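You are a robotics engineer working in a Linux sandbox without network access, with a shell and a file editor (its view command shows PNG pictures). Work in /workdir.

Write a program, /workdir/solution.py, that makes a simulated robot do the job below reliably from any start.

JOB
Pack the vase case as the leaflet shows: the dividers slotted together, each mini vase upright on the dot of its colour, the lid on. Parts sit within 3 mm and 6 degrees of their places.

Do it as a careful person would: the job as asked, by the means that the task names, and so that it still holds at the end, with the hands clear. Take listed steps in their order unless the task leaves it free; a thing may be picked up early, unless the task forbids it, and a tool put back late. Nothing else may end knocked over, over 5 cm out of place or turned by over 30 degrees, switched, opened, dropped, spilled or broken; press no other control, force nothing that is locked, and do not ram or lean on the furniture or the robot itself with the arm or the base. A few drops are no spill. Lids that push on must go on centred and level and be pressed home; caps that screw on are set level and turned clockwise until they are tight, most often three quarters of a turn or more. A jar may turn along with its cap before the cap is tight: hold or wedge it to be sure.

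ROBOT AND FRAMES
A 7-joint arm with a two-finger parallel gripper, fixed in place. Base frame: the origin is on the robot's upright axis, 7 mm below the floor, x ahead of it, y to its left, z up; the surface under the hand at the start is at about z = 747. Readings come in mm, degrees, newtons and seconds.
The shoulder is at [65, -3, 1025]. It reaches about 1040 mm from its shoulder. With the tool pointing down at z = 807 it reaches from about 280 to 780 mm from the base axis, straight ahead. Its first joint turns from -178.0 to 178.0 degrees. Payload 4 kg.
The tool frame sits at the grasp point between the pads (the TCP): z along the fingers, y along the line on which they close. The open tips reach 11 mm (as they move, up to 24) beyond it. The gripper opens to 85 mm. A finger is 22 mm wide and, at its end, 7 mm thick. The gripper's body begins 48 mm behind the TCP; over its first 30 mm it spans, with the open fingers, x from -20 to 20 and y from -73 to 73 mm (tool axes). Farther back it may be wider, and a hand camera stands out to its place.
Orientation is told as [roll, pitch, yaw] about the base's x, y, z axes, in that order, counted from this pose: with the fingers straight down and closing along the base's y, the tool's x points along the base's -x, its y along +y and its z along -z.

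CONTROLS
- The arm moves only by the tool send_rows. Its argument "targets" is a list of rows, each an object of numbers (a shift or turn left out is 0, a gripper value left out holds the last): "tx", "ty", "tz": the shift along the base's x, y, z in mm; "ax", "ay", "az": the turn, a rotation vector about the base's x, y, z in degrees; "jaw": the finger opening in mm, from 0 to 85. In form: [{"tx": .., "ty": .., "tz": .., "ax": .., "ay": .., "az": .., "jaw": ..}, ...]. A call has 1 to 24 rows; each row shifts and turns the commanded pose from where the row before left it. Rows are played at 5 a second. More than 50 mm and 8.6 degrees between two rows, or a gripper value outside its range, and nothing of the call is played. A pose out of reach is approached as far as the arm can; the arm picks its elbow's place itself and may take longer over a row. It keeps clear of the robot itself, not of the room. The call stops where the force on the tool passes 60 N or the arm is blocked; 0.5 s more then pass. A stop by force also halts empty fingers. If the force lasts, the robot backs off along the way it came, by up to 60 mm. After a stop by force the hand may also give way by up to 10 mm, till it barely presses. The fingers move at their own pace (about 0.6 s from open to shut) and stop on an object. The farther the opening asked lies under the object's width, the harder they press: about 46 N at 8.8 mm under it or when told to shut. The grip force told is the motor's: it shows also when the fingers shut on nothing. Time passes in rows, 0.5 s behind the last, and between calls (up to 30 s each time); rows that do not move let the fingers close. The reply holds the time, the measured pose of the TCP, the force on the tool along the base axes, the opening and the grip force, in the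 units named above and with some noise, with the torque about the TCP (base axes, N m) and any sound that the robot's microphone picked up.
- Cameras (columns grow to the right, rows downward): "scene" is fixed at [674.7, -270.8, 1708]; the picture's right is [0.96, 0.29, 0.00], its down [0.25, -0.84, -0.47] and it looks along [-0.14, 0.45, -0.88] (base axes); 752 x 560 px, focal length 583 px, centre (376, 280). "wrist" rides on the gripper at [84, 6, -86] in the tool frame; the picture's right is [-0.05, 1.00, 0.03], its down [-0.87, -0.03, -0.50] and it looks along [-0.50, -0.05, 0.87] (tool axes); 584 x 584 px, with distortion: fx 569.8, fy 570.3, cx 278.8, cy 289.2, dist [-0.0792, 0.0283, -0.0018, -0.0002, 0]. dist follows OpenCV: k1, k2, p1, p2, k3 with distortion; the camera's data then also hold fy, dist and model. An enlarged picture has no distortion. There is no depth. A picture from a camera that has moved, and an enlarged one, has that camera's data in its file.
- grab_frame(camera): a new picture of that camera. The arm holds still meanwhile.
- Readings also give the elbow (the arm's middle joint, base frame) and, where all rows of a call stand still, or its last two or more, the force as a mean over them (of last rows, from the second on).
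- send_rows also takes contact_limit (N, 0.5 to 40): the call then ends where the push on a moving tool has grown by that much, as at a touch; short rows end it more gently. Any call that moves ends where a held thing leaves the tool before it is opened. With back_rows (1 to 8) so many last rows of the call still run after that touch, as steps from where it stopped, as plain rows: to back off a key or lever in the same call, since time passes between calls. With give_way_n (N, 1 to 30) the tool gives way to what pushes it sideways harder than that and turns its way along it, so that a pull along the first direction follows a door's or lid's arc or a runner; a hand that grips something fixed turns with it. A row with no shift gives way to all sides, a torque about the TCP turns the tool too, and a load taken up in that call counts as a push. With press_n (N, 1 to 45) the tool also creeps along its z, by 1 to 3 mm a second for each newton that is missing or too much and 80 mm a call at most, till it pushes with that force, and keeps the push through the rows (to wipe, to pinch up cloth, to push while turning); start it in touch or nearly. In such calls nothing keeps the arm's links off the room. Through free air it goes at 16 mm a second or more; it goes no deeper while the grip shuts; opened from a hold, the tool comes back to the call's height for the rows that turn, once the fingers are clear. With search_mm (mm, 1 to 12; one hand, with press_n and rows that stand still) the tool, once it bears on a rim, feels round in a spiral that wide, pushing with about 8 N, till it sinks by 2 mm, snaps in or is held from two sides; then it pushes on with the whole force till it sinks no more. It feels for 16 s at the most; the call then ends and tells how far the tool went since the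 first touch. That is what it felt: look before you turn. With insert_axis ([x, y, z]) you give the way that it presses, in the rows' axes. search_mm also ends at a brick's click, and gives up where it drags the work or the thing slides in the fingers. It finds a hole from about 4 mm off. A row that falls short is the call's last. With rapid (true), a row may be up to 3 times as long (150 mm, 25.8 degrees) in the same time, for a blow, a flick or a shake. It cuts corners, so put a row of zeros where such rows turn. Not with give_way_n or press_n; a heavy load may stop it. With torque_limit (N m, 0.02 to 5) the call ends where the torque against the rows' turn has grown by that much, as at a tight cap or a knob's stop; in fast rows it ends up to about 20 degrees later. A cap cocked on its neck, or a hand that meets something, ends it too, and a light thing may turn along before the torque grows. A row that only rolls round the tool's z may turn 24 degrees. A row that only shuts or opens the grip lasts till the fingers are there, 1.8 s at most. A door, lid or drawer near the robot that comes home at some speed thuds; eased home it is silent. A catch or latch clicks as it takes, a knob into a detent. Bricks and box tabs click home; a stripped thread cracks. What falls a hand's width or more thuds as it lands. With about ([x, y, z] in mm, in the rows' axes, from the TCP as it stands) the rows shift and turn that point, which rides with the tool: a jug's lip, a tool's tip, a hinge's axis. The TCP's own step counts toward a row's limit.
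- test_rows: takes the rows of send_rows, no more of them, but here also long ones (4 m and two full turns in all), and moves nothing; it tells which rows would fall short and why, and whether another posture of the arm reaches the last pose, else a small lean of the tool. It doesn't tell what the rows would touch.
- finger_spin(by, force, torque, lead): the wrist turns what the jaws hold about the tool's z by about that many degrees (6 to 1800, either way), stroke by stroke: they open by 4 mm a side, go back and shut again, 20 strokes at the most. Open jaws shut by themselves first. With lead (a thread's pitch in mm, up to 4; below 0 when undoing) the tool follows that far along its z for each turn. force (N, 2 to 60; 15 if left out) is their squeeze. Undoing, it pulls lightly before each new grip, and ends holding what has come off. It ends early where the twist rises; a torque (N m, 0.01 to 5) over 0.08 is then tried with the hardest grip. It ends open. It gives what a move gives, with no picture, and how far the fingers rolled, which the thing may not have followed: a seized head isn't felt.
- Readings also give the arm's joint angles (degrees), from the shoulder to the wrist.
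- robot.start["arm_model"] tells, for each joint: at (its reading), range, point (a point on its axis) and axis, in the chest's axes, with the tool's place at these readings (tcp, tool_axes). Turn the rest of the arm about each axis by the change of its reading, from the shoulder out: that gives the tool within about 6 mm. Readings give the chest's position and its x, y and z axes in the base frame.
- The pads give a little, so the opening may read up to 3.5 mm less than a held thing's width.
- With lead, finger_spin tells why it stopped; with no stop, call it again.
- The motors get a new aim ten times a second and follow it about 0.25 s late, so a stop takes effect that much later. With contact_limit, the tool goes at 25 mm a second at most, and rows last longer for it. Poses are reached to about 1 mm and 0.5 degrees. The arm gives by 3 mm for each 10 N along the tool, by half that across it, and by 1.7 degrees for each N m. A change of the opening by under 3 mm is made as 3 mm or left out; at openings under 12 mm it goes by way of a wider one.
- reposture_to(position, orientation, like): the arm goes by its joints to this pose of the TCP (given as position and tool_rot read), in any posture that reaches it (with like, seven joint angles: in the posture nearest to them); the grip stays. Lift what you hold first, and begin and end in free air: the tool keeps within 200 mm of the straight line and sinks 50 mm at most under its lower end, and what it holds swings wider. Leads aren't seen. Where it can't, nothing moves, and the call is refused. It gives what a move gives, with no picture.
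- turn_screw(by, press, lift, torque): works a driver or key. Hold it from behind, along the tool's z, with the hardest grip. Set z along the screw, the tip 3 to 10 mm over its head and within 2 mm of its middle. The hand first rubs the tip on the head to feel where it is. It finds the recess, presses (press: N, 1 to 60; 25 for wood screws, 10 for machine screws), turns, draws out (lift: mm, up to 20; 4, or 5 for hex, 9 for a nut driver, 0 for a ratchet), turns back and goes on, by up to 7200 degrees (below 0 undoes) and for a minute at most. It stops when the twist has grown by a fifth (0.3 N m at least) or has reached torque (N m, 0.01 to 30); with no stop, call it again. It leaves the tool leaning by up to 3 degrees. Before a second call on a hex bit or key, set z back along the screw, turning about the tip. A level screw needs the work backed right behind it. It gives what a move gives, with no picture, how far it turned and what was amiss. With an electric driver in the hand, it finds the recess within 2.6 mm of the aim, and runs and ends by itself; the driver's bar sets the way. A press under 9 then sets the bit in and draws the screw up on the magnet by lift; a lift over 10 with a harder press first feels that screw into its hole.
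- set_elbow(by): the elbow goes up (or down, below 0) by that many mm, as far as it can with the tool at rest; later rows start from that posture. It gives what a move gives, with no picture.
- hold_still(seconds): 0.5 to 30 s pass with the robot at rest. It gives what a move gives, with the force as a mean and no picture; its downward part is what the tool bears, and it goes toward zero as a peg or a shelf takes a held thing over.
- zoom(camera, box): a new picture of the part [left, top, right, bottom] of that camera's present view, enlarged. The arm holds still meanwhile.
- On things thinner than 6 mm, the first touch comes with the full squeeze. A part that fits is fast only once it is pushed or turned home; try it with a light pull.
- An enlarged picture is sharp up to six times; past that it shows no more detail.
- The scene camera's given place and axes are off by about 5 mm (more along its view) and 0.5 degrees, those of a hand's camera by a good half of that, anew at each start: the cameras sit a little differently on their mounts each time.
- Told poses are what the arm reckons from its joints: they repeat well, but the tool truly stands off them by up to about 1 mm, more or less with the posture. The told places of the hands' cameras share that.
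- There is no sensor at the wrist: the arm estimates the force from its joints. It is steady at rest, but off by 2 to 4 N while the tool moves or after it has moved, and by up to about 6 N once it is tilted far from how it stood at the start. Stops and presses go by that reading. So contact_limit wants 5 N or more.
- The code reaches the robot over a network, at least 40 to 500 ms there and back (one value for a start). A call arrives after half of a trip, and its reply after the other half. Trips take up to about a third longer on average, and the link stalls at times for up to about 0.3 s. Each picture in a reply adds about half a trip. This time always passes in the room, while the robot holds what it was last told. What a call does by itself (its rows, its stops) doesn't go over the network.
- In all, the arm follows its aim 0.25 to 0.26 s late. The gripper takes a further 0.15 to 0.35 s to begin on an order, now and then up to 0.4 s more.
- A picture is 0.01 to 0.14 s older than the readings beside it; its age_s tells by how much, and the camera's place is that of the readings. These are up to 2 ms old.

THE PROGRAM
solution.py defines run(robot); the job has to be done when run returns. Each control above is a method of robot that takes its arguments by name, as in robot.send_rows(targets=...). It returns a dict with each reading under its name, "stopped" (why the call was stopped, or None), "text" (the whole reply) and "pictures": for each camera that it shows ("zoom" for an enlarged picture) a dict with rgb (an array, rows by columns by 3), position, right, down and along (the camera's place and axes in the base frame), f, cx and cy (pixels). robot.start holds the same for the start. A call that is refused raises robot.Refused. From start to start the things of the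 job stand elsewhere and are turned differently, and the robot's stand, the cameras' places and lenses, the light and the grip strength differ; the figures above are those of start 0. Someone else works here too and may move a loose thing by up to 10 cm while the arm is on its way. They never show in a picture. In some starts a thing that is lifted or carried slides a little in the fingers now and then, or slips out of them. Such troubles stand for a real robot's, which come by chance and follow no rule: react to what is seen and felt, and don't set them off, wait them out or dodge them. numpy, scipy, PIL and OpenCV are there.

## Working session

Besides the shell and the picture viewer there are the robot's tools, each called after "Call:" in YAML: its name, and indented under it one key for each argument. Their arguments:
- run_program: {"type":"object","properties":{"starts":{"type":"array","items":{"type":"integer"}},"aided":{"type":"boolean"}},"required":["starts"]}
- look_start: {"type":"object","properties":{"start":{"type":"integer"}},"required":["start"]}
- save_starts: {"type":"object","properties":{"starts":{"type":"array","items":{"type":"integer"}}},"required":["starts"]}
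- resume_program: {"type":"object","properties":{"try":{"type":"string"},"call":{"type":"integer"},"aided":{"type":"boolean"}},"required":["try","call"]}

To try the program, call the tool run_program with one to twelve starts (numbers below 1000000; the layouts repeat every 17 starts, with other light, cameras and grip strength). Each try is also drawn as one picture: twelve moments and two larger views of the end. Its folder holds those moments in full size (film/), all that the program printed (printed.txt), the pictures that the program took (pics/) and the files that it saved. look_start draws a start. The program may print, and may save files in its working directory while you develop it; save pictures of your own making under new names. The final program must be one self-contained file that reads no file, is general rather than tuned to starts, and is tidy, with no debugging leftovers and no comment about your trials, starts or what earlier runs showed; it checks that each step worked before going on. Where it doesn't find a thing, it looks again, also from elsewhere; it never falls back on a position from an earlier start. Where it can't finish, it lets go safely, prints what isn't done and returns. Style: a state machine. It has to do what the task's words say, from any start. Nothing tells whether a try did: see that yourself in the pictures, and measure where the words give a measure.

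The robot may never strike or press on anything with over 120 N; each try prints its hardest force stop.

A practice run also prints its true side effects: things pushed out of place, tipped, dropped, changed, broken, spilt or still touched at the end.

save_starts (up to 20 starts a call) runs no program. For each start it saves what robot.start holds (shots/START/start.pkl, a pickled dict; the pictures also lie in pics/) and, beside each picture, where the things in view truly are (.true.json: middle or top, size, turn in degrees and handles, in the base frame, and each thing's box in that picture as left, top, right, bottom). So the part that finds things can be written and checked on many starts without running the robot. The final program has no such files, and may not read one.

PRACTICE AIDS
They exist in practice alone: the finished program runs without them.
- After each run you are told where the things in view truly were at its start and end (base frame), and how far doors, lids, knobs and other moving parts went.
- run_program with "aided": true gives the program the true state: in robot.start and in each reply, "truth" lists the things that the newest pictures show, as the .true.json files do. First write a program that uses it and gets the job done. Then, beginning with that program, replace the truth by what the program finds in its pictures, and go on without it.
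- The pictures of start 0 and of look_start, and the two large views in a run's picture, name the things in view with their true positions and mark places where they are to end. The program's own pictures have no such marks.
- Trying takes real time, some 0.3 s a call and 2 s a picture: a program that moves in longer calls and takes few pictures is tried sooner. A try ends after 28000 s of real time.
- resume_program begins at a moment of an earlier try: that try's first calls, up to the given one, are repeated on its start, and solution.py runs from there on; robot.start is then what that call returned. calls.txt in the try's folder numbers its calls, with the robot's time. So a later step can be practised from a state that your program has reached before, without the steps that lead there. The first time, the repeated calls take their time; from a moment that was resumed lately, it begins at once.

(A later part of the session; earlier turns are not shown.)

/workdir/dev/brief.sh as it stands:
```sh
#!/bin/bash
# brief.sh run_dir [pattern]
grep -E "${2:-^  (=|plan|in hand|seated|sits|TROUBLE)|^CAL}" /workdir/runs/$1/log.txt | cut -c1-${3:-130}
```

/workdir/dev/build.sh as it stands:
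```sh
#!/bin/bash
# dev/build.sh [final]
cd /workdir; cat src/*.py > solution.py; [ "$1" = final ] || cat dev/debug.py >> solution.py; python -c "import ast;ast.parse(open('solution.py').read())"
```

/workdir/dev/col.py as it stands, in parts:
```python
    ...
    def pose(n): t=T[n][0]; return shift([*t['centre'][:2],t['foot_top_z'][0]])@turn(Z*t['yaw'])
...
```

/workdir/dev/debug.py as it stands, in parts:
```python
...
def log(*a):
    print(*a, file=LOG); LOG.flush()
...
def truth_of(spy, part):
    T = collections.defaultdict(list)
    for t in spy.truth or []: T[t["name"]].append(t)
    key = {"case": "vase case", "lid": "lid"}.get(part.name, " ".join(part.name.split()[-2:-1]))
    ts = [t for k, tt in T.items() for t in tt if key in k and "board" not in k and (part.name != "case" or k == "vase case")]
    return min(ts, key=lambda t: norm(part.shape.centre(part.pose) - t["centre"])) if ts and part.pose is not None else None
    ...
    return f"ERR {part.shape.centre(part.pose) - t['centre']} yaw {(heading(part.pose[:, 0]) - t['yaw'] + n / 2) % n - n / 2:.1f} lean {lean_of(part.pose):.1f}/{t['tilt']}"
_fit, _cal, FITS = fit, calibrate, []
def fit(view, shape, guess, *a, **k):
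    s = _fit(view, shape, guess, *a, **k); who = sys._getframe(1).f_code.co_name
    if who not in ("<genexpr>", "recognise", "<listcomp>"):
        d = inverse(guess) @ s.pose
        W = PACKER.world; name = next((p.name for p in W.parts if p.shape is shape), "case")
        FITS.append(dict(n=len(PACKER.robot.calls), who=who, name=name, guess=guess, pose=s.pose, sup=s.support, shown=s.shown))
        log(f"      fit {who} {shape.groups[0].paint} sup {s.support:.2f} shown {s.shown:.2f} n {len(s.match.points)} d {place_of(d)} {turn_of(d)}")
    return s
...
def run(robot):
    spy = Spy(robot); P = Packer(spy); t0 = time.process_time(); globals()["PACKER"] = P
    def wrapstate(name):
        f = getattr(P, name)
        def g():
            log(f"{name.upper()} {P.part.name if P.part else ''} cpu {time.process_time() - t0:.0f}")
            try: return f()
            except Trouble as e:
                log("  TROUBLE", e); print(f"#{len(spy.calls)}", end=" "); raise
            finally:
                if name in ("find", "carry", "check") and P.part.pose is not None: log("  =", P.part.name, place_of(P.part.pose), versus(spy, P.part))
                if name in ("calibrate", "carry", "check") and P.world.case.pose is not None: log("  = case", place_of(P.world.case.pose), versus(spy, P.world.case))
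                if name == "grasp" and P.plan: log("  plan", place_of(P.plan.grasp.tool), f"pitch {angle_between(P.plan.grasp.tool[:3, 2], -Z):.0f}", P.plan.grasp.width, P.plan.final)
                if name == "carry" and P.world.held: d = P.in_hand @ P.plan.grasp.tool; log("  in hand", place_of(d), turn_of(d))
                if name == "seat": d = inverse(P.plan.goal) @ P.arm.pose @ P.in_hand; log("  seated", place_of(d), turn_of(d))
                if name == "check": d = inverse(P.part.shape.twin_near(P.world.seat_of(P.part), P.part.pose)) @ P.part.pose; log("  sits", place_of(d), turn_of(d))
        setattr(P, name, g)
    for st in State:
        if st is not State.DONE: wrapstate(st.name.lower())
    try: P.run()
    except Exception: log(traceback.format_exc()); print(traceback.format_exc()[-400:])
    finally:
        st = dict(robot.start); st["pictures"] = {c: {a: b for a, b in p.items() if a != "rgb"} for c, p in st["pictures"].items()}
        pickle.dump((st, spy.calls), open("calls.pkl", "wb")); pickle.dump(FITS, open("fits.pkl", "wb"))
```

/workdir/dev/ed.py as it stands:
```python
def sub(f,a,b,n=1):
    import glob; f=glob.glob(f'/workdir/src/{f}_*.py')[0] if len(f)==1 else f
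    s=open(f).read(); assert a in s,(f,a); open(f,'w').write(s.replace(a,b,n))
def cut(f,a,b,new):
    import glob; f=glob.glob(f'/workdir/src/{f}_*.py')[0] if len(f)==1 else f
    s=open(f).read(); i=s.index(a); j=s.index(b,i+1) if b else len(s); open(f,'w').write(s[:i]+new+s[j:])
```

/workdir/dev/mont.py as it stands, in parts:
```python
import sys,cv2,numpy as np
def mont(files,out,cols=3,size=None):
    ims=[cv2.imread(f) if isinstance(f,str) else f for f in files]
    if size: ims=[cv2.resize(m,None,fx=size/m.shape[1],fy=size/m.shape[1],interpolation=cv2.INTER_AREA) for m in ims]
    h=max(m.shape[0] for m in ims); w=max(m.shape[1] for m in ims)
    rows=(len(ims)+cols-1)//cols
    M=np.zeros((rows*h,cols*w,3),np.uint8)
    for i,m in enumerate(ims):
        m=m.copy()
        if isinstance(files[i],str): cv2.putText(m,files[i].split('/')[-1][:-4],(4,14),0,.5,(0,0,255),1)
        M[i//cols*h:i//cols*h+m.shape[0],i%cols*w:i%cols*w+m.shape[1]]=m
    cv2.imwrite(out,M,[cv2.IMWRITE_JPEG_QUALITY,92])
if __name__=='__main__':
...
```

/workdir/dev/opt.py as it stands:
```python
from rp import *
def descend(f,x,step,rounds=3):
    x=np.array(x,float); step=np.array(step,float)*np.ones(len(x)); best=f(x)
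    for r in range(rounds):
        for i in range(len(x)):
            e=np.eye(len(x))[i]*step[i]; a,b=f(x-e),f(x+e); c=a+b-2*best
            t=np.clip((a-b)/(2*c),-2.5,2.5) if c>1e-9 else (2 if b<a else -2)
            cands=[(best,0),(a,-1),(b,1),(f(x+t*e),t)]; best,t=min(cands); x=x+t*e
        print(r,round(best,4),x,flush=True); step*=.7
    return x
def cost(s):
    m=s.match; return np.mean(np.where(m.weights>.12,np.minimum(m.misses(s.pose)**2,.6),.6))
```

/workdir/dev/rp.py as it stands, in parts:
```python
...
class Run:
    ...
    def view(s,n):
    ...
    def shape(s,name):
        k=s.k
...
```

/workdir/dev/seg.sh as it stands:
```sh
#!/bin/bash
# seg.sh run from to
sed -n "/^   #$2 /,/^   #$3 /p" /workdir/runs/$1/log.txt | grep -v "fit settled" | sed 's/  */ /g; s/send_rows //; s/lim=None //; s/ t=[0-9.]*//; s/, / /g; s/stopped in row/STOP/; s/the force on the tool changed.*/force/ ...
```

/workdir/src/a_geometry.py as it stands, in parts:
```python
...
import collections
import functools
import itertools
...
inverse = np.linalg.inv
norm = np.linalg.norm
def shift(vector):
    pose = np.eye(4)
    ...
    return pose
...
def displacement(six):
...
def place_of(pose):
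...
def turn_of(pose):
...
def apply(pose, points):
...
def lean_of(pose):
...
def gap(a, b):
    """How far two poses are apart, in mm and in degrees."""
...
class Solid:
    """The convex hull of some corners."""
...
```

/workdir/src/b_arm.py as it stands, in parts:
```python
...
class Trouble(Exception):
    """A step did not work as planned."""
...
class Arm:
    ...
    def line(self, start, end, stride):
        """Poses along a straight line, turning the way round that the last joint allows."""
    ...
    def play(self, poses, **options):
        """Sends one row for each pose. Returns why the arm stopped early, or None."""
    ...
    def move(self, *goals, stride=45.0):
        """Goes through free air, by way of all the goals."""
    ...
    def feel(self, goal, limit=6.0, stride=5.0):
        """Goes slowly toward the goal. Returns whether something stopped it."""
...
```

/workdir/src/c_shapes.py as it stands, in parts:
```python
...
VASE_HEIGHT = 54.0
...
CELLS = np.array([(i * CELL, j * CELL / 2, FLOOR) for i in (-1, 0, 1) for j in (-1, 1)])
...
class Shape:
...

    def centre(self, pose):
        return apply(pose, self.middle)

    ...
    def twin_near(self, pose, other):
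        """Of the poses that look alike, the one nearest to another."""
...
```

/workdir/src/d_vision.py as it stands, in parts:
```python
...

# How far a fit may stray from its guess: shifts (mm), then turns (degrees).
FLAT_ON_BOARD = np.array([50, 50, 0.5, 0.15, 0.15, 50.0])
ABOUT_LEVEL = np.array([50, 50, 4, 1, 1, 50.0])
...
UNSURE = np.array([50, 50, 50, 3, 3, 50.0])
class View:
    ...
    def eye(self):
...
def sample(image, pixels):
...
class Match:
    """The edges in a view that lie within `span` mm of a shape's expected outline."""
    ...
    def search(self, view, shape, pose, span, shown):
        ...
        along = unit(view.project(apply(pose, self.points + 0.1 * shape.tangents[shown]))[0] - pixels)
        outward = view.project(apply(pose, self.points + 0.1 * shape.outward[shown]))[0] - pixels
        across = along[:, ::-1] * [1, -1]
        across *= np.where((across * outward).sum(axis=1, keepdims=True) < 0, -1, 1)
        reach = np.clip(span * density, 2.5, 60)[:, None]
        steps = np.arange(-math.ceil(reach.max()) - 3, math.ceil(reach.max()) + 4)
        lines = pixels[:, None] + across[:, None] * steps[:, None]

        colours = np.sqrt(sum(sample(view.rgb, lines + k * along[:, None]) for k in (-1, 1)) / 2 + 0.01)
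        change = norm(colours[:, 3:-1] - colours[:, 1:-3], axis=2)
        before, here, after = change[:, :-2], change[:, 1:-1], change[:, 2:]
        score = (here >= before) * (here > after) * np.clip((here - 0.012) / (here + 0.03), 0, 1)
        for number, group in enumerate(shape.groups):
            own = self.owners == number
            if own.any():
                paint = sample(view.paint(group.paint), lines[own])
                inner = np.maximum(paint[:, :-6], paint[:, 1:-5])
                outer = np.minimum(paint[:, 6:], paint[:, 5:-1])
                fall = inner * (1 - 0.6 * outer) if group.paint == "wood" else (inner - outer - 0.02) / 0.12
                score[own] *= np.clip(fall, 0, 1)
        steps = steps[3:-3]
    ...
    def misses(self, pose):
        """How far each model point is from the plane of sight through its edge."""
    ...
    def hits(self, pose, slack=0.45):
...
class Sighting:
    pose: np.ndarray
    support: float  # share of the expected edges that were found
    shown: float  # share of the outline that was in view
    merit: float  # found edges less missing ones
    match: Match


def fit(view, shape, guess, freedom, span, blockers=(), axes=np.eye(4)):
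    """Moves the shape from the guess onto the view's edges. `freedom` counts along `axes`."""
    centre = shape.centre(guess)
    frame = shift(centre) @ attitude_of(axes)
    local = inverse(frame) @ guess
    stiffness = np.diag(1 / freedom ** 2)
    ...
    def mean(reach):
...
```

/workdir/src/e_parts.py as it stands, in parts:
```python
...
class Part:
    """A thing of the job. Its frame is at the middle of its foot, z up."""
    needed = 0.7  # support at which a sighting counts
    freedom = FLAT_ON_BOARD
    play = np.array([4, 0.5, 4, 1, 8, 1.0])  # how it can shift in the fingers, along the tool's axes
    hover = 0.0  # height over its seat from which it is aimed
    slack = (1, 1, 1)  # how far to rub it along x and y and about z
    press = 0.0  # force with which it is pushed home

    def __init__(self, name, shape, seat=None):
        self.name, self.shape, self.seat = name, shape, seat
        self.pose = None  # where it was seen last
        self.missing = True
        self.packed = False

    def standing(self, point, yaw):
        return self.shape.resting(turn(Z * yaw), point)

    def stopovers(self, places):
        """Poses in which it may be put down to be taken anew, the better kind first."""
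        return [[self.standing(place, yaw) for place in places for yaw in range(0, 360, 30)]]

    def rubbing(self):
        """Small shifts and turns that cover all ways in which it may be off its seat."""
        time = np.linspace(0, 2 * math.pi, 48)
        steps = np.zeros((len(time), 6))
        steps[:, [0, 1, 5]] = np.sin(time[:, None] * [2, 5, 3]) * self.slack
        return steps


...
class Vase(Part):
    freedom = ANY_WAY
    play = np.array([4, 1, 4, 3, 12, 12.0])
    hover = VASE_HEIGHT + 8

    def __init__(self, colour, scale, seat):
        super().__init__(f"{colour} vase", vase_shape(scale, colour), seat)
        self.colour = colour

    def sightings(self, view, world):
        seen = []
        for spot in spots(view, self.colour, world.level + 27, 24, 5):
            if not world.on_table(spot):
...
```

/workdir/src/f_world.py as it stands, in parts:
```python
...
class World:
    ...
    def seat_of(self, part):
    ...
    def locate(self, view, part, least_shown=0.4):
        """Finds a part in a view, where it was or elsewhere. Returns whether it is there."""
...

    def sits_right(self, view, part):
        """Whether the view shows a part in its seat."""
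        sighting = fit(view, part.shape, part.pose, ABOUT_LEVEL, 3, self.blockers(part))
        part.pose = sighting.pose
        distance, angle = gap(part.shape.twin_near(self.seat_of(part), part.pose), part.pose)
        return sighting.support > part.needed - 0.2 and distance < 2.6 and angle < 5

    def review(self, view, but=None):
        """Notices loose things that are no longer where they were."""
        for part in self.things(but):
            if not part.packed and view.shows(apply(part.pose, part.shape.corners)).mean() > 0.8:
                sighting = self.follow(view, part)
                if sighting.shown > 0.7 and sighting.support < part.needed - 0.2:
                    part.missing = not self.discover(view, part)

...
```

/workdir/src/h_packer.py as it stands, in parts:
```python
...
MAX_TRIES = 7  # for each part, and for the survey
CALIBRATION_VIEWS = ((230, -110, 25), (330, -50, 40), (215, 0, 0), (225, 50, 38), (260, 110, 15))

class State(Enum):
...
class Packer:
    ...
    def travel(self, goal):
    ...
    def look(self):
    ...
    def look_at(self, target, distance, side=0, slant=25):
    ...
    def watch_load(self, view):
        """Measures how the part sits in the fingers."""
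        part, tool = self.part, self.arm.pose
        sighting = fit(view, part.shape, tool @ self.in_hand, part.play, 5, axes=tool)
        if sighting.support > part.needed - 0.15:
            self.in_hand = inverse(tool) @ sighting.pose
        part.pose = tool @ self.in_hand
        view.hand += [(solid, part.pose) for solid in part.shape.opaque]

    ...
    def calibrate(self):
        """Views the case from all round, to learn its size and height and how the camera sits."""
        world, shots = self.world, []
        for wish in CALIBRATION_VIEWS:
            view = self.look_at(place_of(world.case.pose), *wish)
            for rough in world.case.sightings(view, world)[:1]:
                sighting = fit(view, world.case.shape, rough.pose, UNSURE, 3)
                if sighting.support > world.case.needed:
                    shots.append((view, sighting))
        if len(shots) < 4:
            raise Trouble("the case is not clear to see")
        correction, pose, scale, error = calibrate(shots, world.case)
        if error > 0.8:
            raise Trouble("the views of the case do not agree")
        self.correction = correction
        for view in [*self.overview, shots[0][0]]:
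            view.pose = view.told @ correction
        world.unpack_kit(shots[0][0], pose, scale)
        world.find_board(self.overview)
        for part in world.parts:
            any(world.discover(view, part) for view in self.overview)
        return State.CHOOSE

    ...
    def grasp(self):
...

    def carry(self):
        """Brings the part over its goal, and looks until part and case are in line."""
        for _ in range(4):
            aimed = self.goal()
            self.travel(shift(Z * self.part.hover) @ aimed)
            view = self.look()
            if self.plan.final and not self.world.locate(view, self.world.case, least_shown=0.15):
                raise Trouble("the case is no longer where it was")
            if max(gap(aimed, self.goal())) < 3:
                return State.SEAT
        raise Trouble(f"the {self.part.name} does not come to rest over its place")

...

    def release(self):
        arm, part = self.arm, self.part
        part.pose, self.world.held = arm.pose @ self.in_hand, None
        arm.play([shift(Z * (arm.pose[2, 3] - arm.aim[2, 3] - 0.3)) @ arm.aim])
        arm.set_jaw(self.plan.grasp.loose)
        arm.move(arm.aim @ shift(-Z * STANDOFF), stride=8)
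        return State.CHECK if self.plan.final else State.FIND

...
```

```bash
cd /workdir/dev; python - <<'E'
from ed import *
sub('d','''        colours = np.sqrt(sum(sample(view.rgb, lines + k * along[:, None]) for k in (-1, 1)) / 2 + 0.01)
        change = norm(colours[:, 3:-1] - colours[:, 1:-3], axis=2)
        before, here, after = change[:, :-2], change[:, 1:-1], change[:, 2:]
        score = (here >= before) * (here > after) * np.clip((here - 0.012) / (here + 0.03), 0, 1)
''','''        colours = sum(sample(view.rgb, lines + k * along[:, None]) for k in (-1, 1)) / 2 + 0.01
        change = norm(colours[:, 3:-1] ** GAMMA - colours[:, 1:-3] ** GAMMA, axis=2)
        before, here, after = change[:, :-2], change[:, 1:-1], change[:, 2:]
        contrast = norm(np.sqrt(colours[:, 4:-2]) - np.sqrt(colours[:, 2:-4]), axis=2)
        score = (here >= before) * (here > after) * np.clip((contrast - 0.012) / (contrast + 0.03), 0, 1)
''')
sub('d',"# How far a fit","GAMMA = 1.0\n\n# How far a fit")
E
cat > t9.py <<'E'
from opt import *
import tv,sys
for name in sys.argv[1:]:
    R=Run(name); B=[t for t in R.start['truth'] if 'board' in t['name']]; R.k=B[0]['size'][0]/805*.994
    F=[f for f in R.fits if f['who']=='calibrate']; G=[f for f in R.fits if f['who']=='settled' and 'vase' in f['name'] and f['sup']>.85 and f['shown']>.9][:24]; V={f['n']:R.view(f['n']) for f in F+G}
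    for g in (.5,1,1.5,2.2):
        tv.GAMMA=g; rad=[]
        for f in F:
            v=V[f['n']]; S=fit(v,R.shape('case'),f['pose'],UNSURE,3); m=S.match; on=m.hits(S.pose)&(m.owners==0); c=(CELLS*R.k)[norm(m.points[:,None]-CELLS*R.k,axis=2).argmin(1)]
            sg=np.sign(((m.points-c)@S.pose[:3,:3].T*m.planes).sum(1)); rad.append(-np.mean((m.misses(S.pose)*sg)[on]))
        dz=[];cs=[]
        for f in G:
            v=V[f['n']]; S=fit(v,R.shape(f['name']),f['pose'],np.array([50,50,50,1,1,50]),2); dz.append(100*(S.pose[2,3]-R.level)/(v.eye[2]-R.level)); cs.append(cost(S))
        print(name,g,np.array(rad),'vase depth%% %.2f +- %.2f cost %.3f'%(np.mean(dz),np.std(dz),np.mean(cs)))
E
python t9.py 009_start0 009_start3 009_start4
```

```text
009_start0 0.5 [-0.06 -0.11 -0.03 -0.06 -0.08] vase depth% 0.17 +- 0.22 cost nan
009_start0 1 [-0.   -0.03  0.02 -0.   -0.02] vase depth% 0.22 +- 0.20 cost nan
009_start0 1.5 [0.05 0.05 0.08 0.04 0.04] vase depth% 0.16 +- 0.21 cost nan
009_start0 2.2 [0.12 0.14 0.14 0.1  0.11] vase depth% 0.01 +- 0.24 cost nan
009_start3 0.5 [-0.17 -0.27 -0.15 -0.18 -0.21] vase depth% -0.50 +- 0.44 cost nan
009_start3 1 [-0.06 -0.14 -0.06 -0.09 -0.08] vase depth% -0.37 +- 0.30 cost nan
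009_start3 1.5 [ 0.01 -0.03  0.02 -0.    0.01] vase depth% -0.30 +- 0.23 cost nan
009_start3 2.2 [0.1  0.1  0.12 0.1  0.12] vase depth% -0.37 +- 0.29 cost nan
009_start4 0.5 [-0.2  -0.32 -0.08 -0.16 -0.22] vase depth% -0.38 +- 0.77 cost nan
009_start4 1 [-0.05 -0.11 -0.04 -0.04 -0.07] vase depth% -0.24 +- 0.76 cost nan
009_start4 1.5 [ 0.05  0.02 -0.01  0.04  0.03] vase depth% -0.21 +- 0.77 cost nan
009_start4 2.2 [0.16 0.17 0.02 0.13 0.13] vase depth% -0.30 +- 0.81 cost nan
numpy/_core/fromnumeric.py:3860: RuntimeWarning: Mean of empty slice.
  return _methods._mean(a, axis=axis, dtype=dtype,
numpy/_core/_methods.py:144: RuntimeWarning: invalid value encountered in scalar divide
  ret = ret.dtype.type(ret / rcount)
```

```bash
cd /workdir/dev; python - <<'E'
from ed import *
sub('d',"GAMMA = 1.0\n","GAMMA = 1.4  # with this contrast a blurred edge stays in its place\n")
# squash
sub('c','''    def centre(self, pose):''','''    def squashed(self, axis, share):
        """The shape as it looks when it is pressed thinner along an axis."""
        press = np.eye(3) - share * np.outer(axis, axis)
        other = copy.copy(self)
        other.points, other.opaque = self.points @ press, [Solid(solid.corners @ press) for solid in self.opaque]
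        return other

    def centre(self, pose):''')
sub('a',"import functools","import copy\nimport functools")
sub('d','''    match: Match

''','''    match: Match

    @property
    def error(self):
        squares = np.where(self.match.weights > 0.12, self.match.misses(self.pose) ** 2, 1)
        return (np.minimum(squares, 0.6).sum() + 1) / (len(squares) + 1)

''')
sub('e',"    hover = 0.0  #","    squashes = (0,)  # shares of its width by which it may give in the grip\n    hover = 0.0  #")
sub('e',"    hover = VASE_HEIGHT + 8","    squashes = (0.015, 0.03, 0.045, 0.06, 0.075)\n    hover = VASE_HEIGHT + 8")
sub('h','''        sighting = fit(view, part.shape, tool @ self.in_hand, part.play, 5, axes=tool)
        if sighting.support > part.needed - 0.15:
''','''        shapes = [part.shape.squashed(self.in_hand[1, :3], share) for share in part.squashes]
        blockers = self.world.blockers(part)
        sighting = min((fit(view, shape, tool @ self.in_hand, part.play, span, blockers, axes=tool)
                        for shape in shapes for span in (3, 9)), key=lambda sighting: sighting.error)
        if sighting.support > part.needed - 0.15:
''')
sub('h','''CALIBRATION_VIEWS = ((230, -110, 25), (330, -50, 40), (215, 0, 0), (225, 50, 38), (260, 110, 15))''',
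'''# Where the camera aims beside the case, and from what distance, side and slant.
CALIBRATION_VIEWS = (((0, 0, 0), 220, -110, 25), ((0, 0, 0), 300, -50, 40), ((90, 0, 0), 330, 0, 20),
                     ((-90, 0, 0), 330, 0, 20), ((0, 0, 0), 200, 0, 0), ((0, 90, 0), 330, 0, 20),
                     ((0, -90, 0), 330, 0, 20), ((0, 0, 0), 215, 50, 38), ((0, 0, 0), 220, 110, 20))''')
sub('h','''        for wish in CALIBRATION_VIEWS:
            view = self.look_at(place_of(world.case.pose), *wish)
''','''        for beside, *wish in CALIBRATION_VIEWS:
            view = self.look_at(place_of(world.case.pose) + beside, *wish)
''')
sub('h',"len(shots) < 4","len(shots) < 6")
cut('h','    def carry(self):','    def release(self):','''    def sight_goal(self):
        """Looks at the held part and the case. Returns how far the part is from its goal."""
        view = self.look()
        if self.plan.final and not self.world.locate(view, self.world.case, least_shown=0.1):
            raise Trouble("the case is no longer where it was")
        self.goal()
        offset = place_of(self.part.pose) - place_of(self.plan.goal)
        return norm(offset[:2]), offset[2], gap(self.part.pose, self.plan.goal)[1]

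    def carry(self):
        """Brings the part over its goal, and looks until part and case are in line."""
        for _ in range(4):
            self.travel(shift(Z * self.part.hover) @ self.goal())
            aside, _, askew = self.sight_goal()
            if max(aside, askew) < 3:
                return State.SEAT
        raise Trouble(f"the {self.part.name} does not come to rest over its place")

    def seat(self):
        """Lowers the part. Where it lands on an edge, it is lined up anew, or rubbed till it drops in."""
        arm, part = self.arm, self.part
        height, width = part.hover - 6, 1.0
        for _ in range(6):
            goal = self.goal()
            if height is not None:
                arm.move(shift(Z * (height + 2)) @ goal, stride=2)
            arm.feel(shift(-Z) @ goal, stride=1.5)
            aside, height, askew = self.sight_goal()
            if height < 2.5 and aside < part.tolerance and askew < 3:
                if part.press:
                    arm.feel(shift(-Z * 12) @ arm.aim, limit=part.press, stride=0.7)
                return State.RELEASE
            if aside < 1.3 and askew < 2:
                self.rub(width)
                height, width = None, width + 0.6
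        raise Trouble(f"the {part.name} does not go down")

    def rub(self, width):
        touching = shift(Z * (self.part.pose[2, 3] - self.plan.goal[2, 3] - 1.2)) @ self.plan.goal
        self.arm.play([touching @ displacement(width * step) @ inverse(self.in_hand) for step in self.part.rubbing()])

''')
sub('e',"    press = 0.0  #","    tolerance = 2.2  # how far beside its seat it may be let go\n    press = 0.0  #")
sub('e',"    hover = VASE_HEIGHT + 8","    hover = VASE_HEIGHT + 8\n    tolerance = 1.6")
cut('f','    def sits_right','    def review','''    def sits_right(self, view, part):
        """Whether the view shows a part in its seat."""
        seat, blockers = part.shape.twin_near(self.seat_of(part), part.pose), self.blockers(part)
        seated = min((fit(view, part.shape, seat, FLAT_ON_BOARD, span, blockers) for span in (3, 8)),
                     key=lambda sighting: sighting.error)
        free = fit(view, part.shape, seated.pose, ABOUT_LEVEL, 3, blockers)
        part.pose = seated.pose
        distance, angle = gap(seat, seated.pose)
        return seated.support > part.needed - 0.1 and distance < 2.5 and angle < 5 and free.pose[2, 3] < seat[2, 3] + 2.5

''')
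sub('debug.py','''    for st in State:''','''    wl, sr = P.watch_load, P.world.sits_right
    def watch_load(view):
        before = P.in_hand; wl(view); part = P.part; t = truth_of(spy, part); tool = P.arm.pose
        m = Match(view, part.shape, part.pose, 1, []) if 0 else None
        nominal = part.shape.centre(inverse(P.plan.grasp.tool)); d = P.in_hand @ P.plan.grasp.tool
        FITS.append(dict(n=len(spy.calls), who="load", name=part.name, guess=tool @ before, pose=part.pose, sup=LAST[0], shown=0))
        log("      load", part.name.split()[0], "est", part.shape.centre(P.in_hand) - nominal, turn_of(d), f"sup {LAST[0]:.2f}", *(("true", apply(inverse(tool), t["centre"]) - nominal, t["tilt"], f"/{lean_of(part.pose):.1f}") if t else ()), "KEPT" if before is P.in_hand else "")
    def sits_right(view, part):
        LAST[0] = 0; r = sr(view, part); FITS.append(dict(n=len(spy.calls), who="sits", name=part.name, guess=part.pose, pose=part.pose, sup=LAST[0], shown=r)); return r
    P.watch_load = lambda view: (LAST.__setitem__(0, 0), watch_load(view)); P.world.sits_right = sits_right
    for st in State:''')
sub('debug.py','''    if who not in''','''    LAST[0] = max(LAST[0], s.support)
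    if who not in''')
sub('debug.py',"_fit, _cal, FITS = fit, calibrate, []","_fit, _cal, FITS, LAST = fit, calibrate, [], [0]")
sub('debug.py','''                if name == "carry" and P.world.held: d = P.in_hand @ P.plan.grasp.tool; log("  in hand", place_of(d), turn_of(d))\n''','')
E
./build.sh
```

```text
(no output)
```

Call:
run_program:
  starts: [0,3,4]
  aided: true

```text
start 0: the program ran to its end; ended at 159 s after 97 calls; force stops 0; side effects: case long is still touched; picture: runs/010_start0/film.png
truly, at the start (base frame, mm): vase case middle [475.0, 169.0, 772.0], turned -155.0 degrees; long divider middle [606.0, 319.0, 770.0], turned 131.0 degrees; short divider middle [444.0, 452.0, 770.0], turned 117.0 degrees; short divider middle [495.0, 483.0, 770.0], turned 146.0 degrees; red mini vase middle [715.0, 19.0, 783.0], turned -30.0 degrees; orange mini vase middle [775.0, 183.0, 783.0], turned -117.0 degrees; yellow mini vase middle [601.0, -50.0, 783.0], turned 179.0 degrees; green mini vase middle [612.0, 54.0, 783.0], turned -64.0 degrees; blue mini vase middle [822.0, 112.0, 783.0], turned 175.0 degrees; purple mini vase middle [604.0, 125.0, 783.0], turned -69.0 degrees; clear case lid middle [287.0, 450.0, 787.0], turned 124.0 degrees; blue project board middle [545.0, 268.0, 756.0], turned -51.0 degrees
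truly, at the end (base frame, mm): vase case middle [472.0, 166.0, 779.0], turned -156.0 degrees; long divider middle [463.0, 163.0, 796.0], turned -156.0 degrees; short divider middle [444.0, 452.0, 770.0], turned 117.0 degrees; short divider middle [495.0, 483.0, 770.0], turned 146.0 degrees; red mini vase middle [715.0, 19.0, 783.0], turned -30.0 degrees; orange mini vase middle [775.0, 183.0, 783.0], turned -117.0 degrees; yellow mini vase middle [601.0, -50.0, 783.0], turned 179.0 degrees; green mini vase middle [612.0, 54.0, 783.0], turned -64.0 degrees; blue mini vase middle [822.0, 112.0, 783.0], turned 175.0 degrees; purple mini vase middle [604.0, 125.0, 783.0], turned -69.0 degrees; clear case lid middle [287.0, 450.0, 787.0], turned 124.0 degrees; blue project board middle [545.0, 268.0, 756.0], turned -51.0 degrees; vase case leaflet middle [787.0, 478.0, 880.0], turned -37.0 degrees
#45 CHECK: the long divider does not sit right
#62 SEAT: the case is no longer where it was
#69 SEAT: the case is no longer where it was
#76 SEAT: the case is no longer where it was
#83 SEAT: the case is no longer where it was
#90 SEAT: the case is no longer where it was
#97 SEAT: the case is no longer where it was
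Not done: long divider, first short divider, second short divider, yellow vase, orange vase, red vase, purple vase, blue vase, green vase, lid

start 3: the program ran to its end; ended at 563 s after 267 calls; force stops 0; side effects: none; picture: runs/010_start3/film.png
truly, at the start (base frame, mm): vase case middle [435.0, 126.0, 764.0], turned 135.0 degrees; long divider middle [640.0, 266.0, 763.0], turned 130.0 degrees; short divider middle [486.0, 382.0, 763.0], turned 129.0 degrees; short divider middle [534.0, 395.0, 763.0], turned 131.0 degrees; red mini vase middle [733.0, 63.0, 775.0], turned 172.0 degrees; orange mini vase middle [695.0, -4.0, 775.0], turned -107.0 degrees; yellow mini vase middle [504.0, 33.0, 775.0], turned 5.0 degrees; green mini vase middle [835.0, 15.0, 775.0], turned -124.0 degrees; blue mini vase middle [691.0, -190.0, 775.0], turned -99.0 degrees; purple mini vase middle [750.0, 156.0, 775.0], turned -41.0 degrees; clear case lid middle [347.0, 369.0, 779.0], turned -4.0 degrees; blue project board middle [569.0, 180.0, 748.0], turned -51.0 degrees
truly, at the end (base frame, mm): vase case middle [436.0, 127.0, 764.0], turned 134.0 degrees; long divider middle [435.0, 127.0, 768.0], turned 134.0 degrees; short divider middle [453.0, 109.0, 768.0], turned 54.0 degrees; short divider middle [418.0, 145.0, 768.0], turned -131.0 degrees; red mini vase middle [454.0, 73.0, 781.0], turned 134.0 degrees; orange mini vase middle [418.0, 109.0, 781.0], turned -46.0 degrees; yellow mini vase middle [385.0, 146.0, 781.0], turned 44.0 degrees; green mini vase middle [483.0, 113.0, 781.0], turned -136.0 degrees; blue mini vase middle [450.0, 147.0, 781.0], turned 44.0 degrees; purple mini vase middle [420.0, 180.0, 781.0], turned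 134.0 degrees; clear case lid middle [347.0, 369.0, 779.0], turned -4.0 degrees; blue project board middle [569.0, 180.0, 748.0], turned -51.0 degrees; vase case leaflet middle [868.0, 309.0, 872.0], turned -53.0 degrees
#231 CHECK: the green vase does not sit right
#237 GRASP: the green vase cannot be gripped where it is
#243 GRASP: the green vase cannot be gripped where it is
#249 GRASP: the green vase cannot be gripped where it is
#255 GRASP: the green vase cannot be gripped where it is
#261 GRASP: the green vase cannot be gripped where it is
#267 GRASP: the green vase cannot be gripped where it is
Not done: green vase, lid

start 4: the program ran to its end; ended at 449 s after 254 calls; force stops 0; side effects: none; picture: runs/010_start4/film.png
truly, at the start (base frame, mm): vase case middle [430.0, 271.0, 764.0], turned 63.0 degrees; long divider middle [556.0, 378.0, 762.0], turned 136.0 degrees; short divider middle [354.0, 496.0, 762.0], turned 126.0 degrees; short divider middle [434.0, 550.0, 762.0], turned 145.0 degrees; red mini vase middle [706.0, 269.0, 775.0], turned -72.0 degrees; orange mini vase middle [581.0, 111.0, 775.0], turned -39.0 degrees; yellow mini vase middle [764.0, 233.0, 775.0], turned -136.0 degrees; green mini vase middle [616.0, 210.0, 775.0], turned 85.0 degrees; blue mini vase middle [660.0, -73.0, 775.0], turned 16.0 degrees; purple mini vase middle [733.0, 40.0, 775.0], turned -97.0 degrees; clear case lid middle [188.0, 459.0, 779.0], turned -154.0 degrees; blue project board middle [488.0, 307.0, 747.0], turned -44.0 degrees; vase case leaflet middle [640.0, 593.0, 871.0], turned -51.0 degrees
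truly, at the end (base frame, mm): vase case middle [432.0, 271.0, 764.0], turned 62.0 degrees; long divider middle [433.0, 271.0, 768.0], turned -118.0 degrees; short divider middle [445.0, 294.0, 768.0], turned -27.0 degrees; short divider middle [421.0, 248.0, 768.0], turned -27.0 degrees; red mini vase middle [386.0, 237.0, 781.0], turned -28.0 degrees; orange mini vase middle [409.0, 282.0, 781.0], turned 62.0 degrees; yellow mini vase middle [432.0, 328.0, 781.0], turned -118.0 degrees; green mini vase middle [431.0, 213.0, 781.0], turned 62.0 degrees; blue mini vase middle [454.0, 260.0, 781.0], turned 63.0 degrees; purple mini vase middle [479.0, 304.0, 781.0], turned -117.0 degrees; clear case lid middle [433.0, 271.0, 802.0], turned -117.0 degrees; blue project board middle [488.0, 307.0, 747.0], turned -44.0 degrees; vase case leaflet middle [640.0, 593.0, 871.0], turned -51.0 degrees
```

```bash
cd /workdir/dev; ./seg.sh 010_start0 35 64 140; for s in 3 4; do grep "^CAL " ../runs/010_start$s/log.txt | cut -c1-110; done; ./brief.sh 010_start3 " load |^  sits|stopped" 400 | sed 's/send_rows.*stopped in row/STOP/; s/the force on.*//; s/  */ /g' | cut -c1-120 | tail -32
```

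```text
 #35 n=17 p=[474.4 167.4 834.4] r=[0.1 -0.2 -155.5] F=[1.5 1.4 -1.1] w=2.0 39.0N 
 #36 pic 16
 load long est [-0.66 0.09 0.01] [0. 0. 0.02] sup 0.72 true [-0.78 -0.31 0.25] 0 /0.4 
 fit follow dot sup 0.86 shown 0.62 n 217 d [ 0.07 -0.16 0.11] [ 0. 0. -0.]
 = long divider [473.23 166.61 796.76] ERR [ 0.28 -0.31 0.24] yaw -0.5 lean 0.4/0
 = case [474.54 168.18 756.18] ERR [-0.46 -0.82 0.61] yaw -0.5 lean 0.0/0
SEAT long divider cpu 12
 #37 n=2 p=[474.8 167.5 831.1] r=[0.1 -0.2 -155.5] F=[1.3 0.6 -1.9] w=2.0 39.5N 
 #38 n=22 lim=6.0 p=[475.1 168.1 800.6] r=[0.1 -0.2 -155.5] F=[0.7 1.9 -0.4] w=2.0 38.9N 
 #39 pic 17
 load long est [-0.6 0.11 0.04] [ 0.01 -0.01 0.05] sup 0.92 true [-0.22 -0.35 0.33] 0 /0.4 
 fit follow dot sup 0.87 shown 0.43 n 132 d [-0.29 -0.17 0.11] [-0. -0. 0.02]
 #40 n=18 lim=8.0 p=[475.8 168.2 799.8] r=[0.1 -0.1 -155.5] F=[-0.3 0.5 -0.4] w=2.0 39.0N STOP 8: force
 seated [-0.8 0.51 -0.74] [ 0.09 -0.11 -0.07]
RELEASE long divider cpu 12
 #41 n=1 p=[475.7 168.2 799.8] r=[0.1 -0.1 -155.5] F=[-0.3 0.5 -0.7] w=2.0 39.3N 
 #42 n=1 p=[475.3 168.1 799.6] r=[0.1 -0.1 -155.5] F=[0.1 1.1 -2.7] w=8.0 0.1N 
 #43 n=7 p=[475.5 167.7 849.4] r=[0.1 0.0 -155.5] F=[1.7 1.1 -1.0] w=8.0 0.0N 
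CHECK long divider cpu 12
 #44 n=8 p=[535.1 191.2 984.8] r=[2.0 4.6 -155.4] F=[0.7 2.7 -2.2] w=8.0 0.0N 
 #45 pic 18
 fit follow purple sup 0.99 shown 1.00 n 156 d [ 0.15 -0.86 -0.48] [-0.22 0.2 -0.15]
 fit follow dot sup 0.98 shown 0.76 n 307 d [-0.04 -0.08 -0.2 ] [0.01 0.01 0. ]
 fit sits_right white sup 0.92 shown 0.92 n 185 d [-0.58 -0.54 -0.11] [-1.15 -0.01 0.12]
 TROUBLE the long divider does not sit right
 = long divider [477.03 168.93 761.91] ERR [3.04 0.92 0.39] yaw -0.6 lean 0.1/0
 = case [474.29 167.79 755.92] ERR [ 0.3 -0.21 0.35] yaw -0.5 lean 0.0/0
 sits [-2.96 0.1 -0.01] [-0.04 0. -0.08]
RECOVER long divider cpu 12
 #46 n=1 p=[535.0 191.1 984.7] r=[2.0 4.6 -155.4] F=[0.7 2.6 -2.2] w=8.0 0.0N 
 #47 n=1 p=[535.0 191.2 984.7] r=[2.0 4.6 -155.4] F=[0.7 2.7 -2.2] w=8.0 0.0N 
 #48 n=4 p=[534.7 191.0 1014.8] r=[2.0 4.6 -155.4] F=[1.2 2.5 -1.4] w=8.0 0.0N 
CHOOSE long divider cpu 12
FIND long divider cpu 12
 #49 n=6 p=[525.9 187.9 960.2] r=[2.0 4.6 -155.3] F=[0.0 1.6 -1.7] w=8.0 0.1N 
 #50 pic 19
 fit follow purple sup 0.99 shown 1.00 n 142 d [ 0.14 -0.92 -0.44] [-0.32 0.19 -0.17]
 fit follow white sup 0.93 shown 0.90 n 165 d [-2.83 -0.04 -0.01] [-0.04 0. 0. ]
 #51 reposture_to n=0 p=[525.9 188.0 960.4] r=[2.0 4.6 -155.3] F=[1.4 1.7 -1.3] w=8.0 0.1N 
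 = long divider [479.59 170.14 761.9 ] ERR [5.6 2.12 0.38] yaw -0.6 lean 0.1/0
GRASP long divider cpu 12
 #52 n=7 p=[479.4 170.0 850.5] r=[0.0 -0.1 -155.6] F=[1.2 0.0 0.1] w=12.8 0.1N 
 #53 pic 20
 fit follow white sup 0.93 shown 0.90 n 161 d [-1.24 0.05 -0.01] [-0.02 -0. 0.04]
 #54 n=1 p=[480.5 170.5 830.0] r=[0.0 -0.2 -155.6] F=[2.9 0.4 -0.3] w=12.8 0.0N 
 #55 n=10 lim=6.0 p=[480.6 170.4 799.8] r=[0.0 -0.2 -155.6] F=[1.5 3.7 1.1] w=12.8 0.0N 
 #56 n=1 p=[480.6 170.5 799.7] r=[0.0 -0.2 -155.5] F=[1.7 3.6 1.0] w=2.0 39.0N 
 #57 n=4 p=[480.9 170.3 820.7] r=[0.0 -0.2 -155.6] F=[1.1 1.7 0.1] w=2.0 38.8N 
 plan [ 0. 0. 38.29] pitch 0 2 True
CARRY long divider cpu 13
 #58 n=8 p=[474.9 167.7 834.4] r=[0.0 -0.2 -155.6] F=[1.6 0.9 -0.4] w=2.0 38.6N 
 #59 pic 21
 load long est [1.12 0.08 0.01] [ 0. 0. -0.01] sup 0.60 true [-6.29 -0.31 0.46] 0 /0.3 
 fit follow dot sup 0.85 shown 0.63 n 220 d [-0.39 -0.22 0.14] [ 0. 0. -0.07]
 = long divider [474.85 167.66 796.93] ERR [6.91 2.72 0.41] yaw 0.5 lean 0.3/0
 = case [474.05 167.45 756.13] ERR [ 0.05 -0.55 0.56] yaw 0.5 lean 0.0/0
SEAT long divider cpu 13
 #60 n=2 p=[472.7 167.3 831.4] r=[0.0 -0.2 -155.6] F=[1.9 1.7 -0.2] w=2.0 39.0N 
 #61 n=22 lim=6.0 p=[472.6 166.7 820.9] r=[0.0 -0.4 -155.6] F=[2.8 0.7 2.2] w=2.0 39.0N STOP 11: force
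 #62 pic 22
 load long est [3.01 0.12 0.02] [ 0. -0. 0.01] sup 0.73 true [-6.12 -0.51 0.11] 0 /0.6 
 fit follow dot sup 0.34 shown 0.55 n 199 d [-3.95 -0.7 0.01] [0. 0. 0.]
 fit follow dot sup 0.43 shown 0.52 n 188 d [-0.01 0.03 0.01] [ 0. -0. -0.06]
 fit follow dot sup 0.42 shown 0.52 n 188 d [-0.01 0.06 0.01] [ 0. -0. -0.09]
 fit follow dot sup 0.43 shown 0.52 n 188 d [-0. 0.06 0.01] [ 0. -0. -0.08]
 fit follow dot sup 0.42 shown 0.52 n 188 d [-0.01 0.06 0.01] [ 0. -0. -0.08]
 TROUBLE the case is no longer where it was
 seated [-0.22 0.46 20.39] [ 0.12 -0.59 -0. ]
RECOVER long divider cpu 13
 #63 n=1 p=[472.4 166.5 820.6] r=[0.0 -0.4 -155.6] F=[3.1 0.7 2.0] w=2.0 38.9N 
 #64 n=4 p=[473.0 166.7 850.7] r=[0.0 -0.1 -155.6] F=[1.6 0.7 -0.4] w=2.0 39.1N 
CAL [-2.48 -0.96  0.08] [-0.31 -0.07  0.29] [435.92 125.48 747.9 ] 0.24 (np.float64(0.9899862365148129), 0.182
CAL [-2.   -0.91  1.57] [-0.14 -0.12 -0.02] [430.08 271.22 747.32] 0.19 (np.float64(1.0152033349055551), 0.173
 #60 STOP 7: 
 sits [ 1.31 -0.36 0. ] [0. 0. 0.05]
 load second est [ 0.31 0.16 -0.01] [-0. 0. 0.07] sup 0.96 true [-0.39 -0.68 0.25] 0 /0.1 
 #78 STOP 22: 
 load second est [ 0.34 0.15 -0. ] [-0. 0. 0.09] sup 0.95 true [-0.05 -1.04 0.38] 0 /0.2 
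 #80 STOP 7: 
 sits [ 0.4 -0.02 -0. ] [ 0. -0. -0.26]
 load yellow est [ 0.01 -0.04 0.46] [-0.28 -0.58 0.28] sup 0.92 true [-0.67 -0.05 1.09] 0 /0.4 
 load yellow est [ 0.4 -0.2 -0.26] [ 0.18 -1.23 -0.09] sup 0.93 true [-0.71 0.42 1.02] 1 /0.6 
 sits [ 1.3 -0.36 -0.03] [ 0. -0.01 0.53]
 load orange est [ 0.84 -0.03 -0.95] [-0.21 -1.12 0.48] sup 0.92 true [ 0.06 -1.23 0.42] 0 /0.9 
 #119 STOP 16: 
 load orange est [ 0.67 -0.26 -0.59] [ 0.16 -1.25 0.64] sup 0.95 true [ 0.14 -1.13 0.41] 1 /0.6 
 sits [-0.12 -0.37 -0.02] [-0. -0. 0.16]
 load red est [-0.75 0.09 0.2 ] [-0.1 -0.88 0.4 ] sup 0.90 true [-1.18 0.05 -0.23] 0 /0.9 
 load red est [-0.77 -0.16 0.02] [ 0.34 -1.36 0.31] sup 0.89 true [-2.1 0.15 -0.4 ] 0 /0.6 
 sits [ 0.93 -0.05 -0.04] [-0. -0. 0.24]
 load purple est [-0.15 0.01 -0.74] [-0.32 -0.42 0.74] sup 0.95 true [-0.82 0.02 0.26] 0 /0.8 
 #160 STOP 16: 
 load purple est [-1.05 -0.01 0.5 ] [0.04 0.08 0.94] sup 0.93 true [-0.47 -0.98 -0.58] 0 /0.5 
 sits [-0.81 0.32 -0.01] [-0.01 0.01 0.08]
 load blue est [-0.06 0.05 -0.38] [-0.13 -0.88 0.53] sup 0.89 true [-0.39 -0.91 0.16] 0 /0.7 
 load blue est [-0.83 -0.07 0.43] [ 0.16 -1.78 0.86] sup 0.94 true [-0.11 -1.09 -0.06] 0 /0.6 
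 load blue est [-1.12 -0.09 0.56] [ 0.32 -2.23 1. ] sup 0.96 true [-0.7 -0.67 -0.03] 0 /0.4 
 sits [-0.37 0.1 -0.04] [-0.02 0.01 -0.02]
 load green est [0.31 0.07 0.23] [ 0.22 -0.44 -0.14] sup 0.95 true [-0.53 -0.98 1.1 ] 0 /0.3 
 #204 STOP 16: 
 load green est [0.2 0.04 0.26] [ 0.1 -1.13 -0.03] sup 0.94 true [-0.96 -0.77 0.64] 0 /0.5 
 load green est [-0.24 0.06 0.1 ] [-0.37 -0.93 0.89] sup 0.91 true [-1.02 -0.26 0.87] 1 /1.2 
 load green est [-0.09 -0.05 0.04] [ 0.11 -1.36 0.56] sup 0.94 true [-1.7 -0.19 0.01] 0 /0.4 
 load green est [ 0.48 -0.09 -0.76] [ 0.02 -1.91 0.41] sup 0.88 true [-2.12 -0.63 0.03] 0 /0.2 
 sits [-7.61 -0.57 -0.01] [0. 0. 0.]
```

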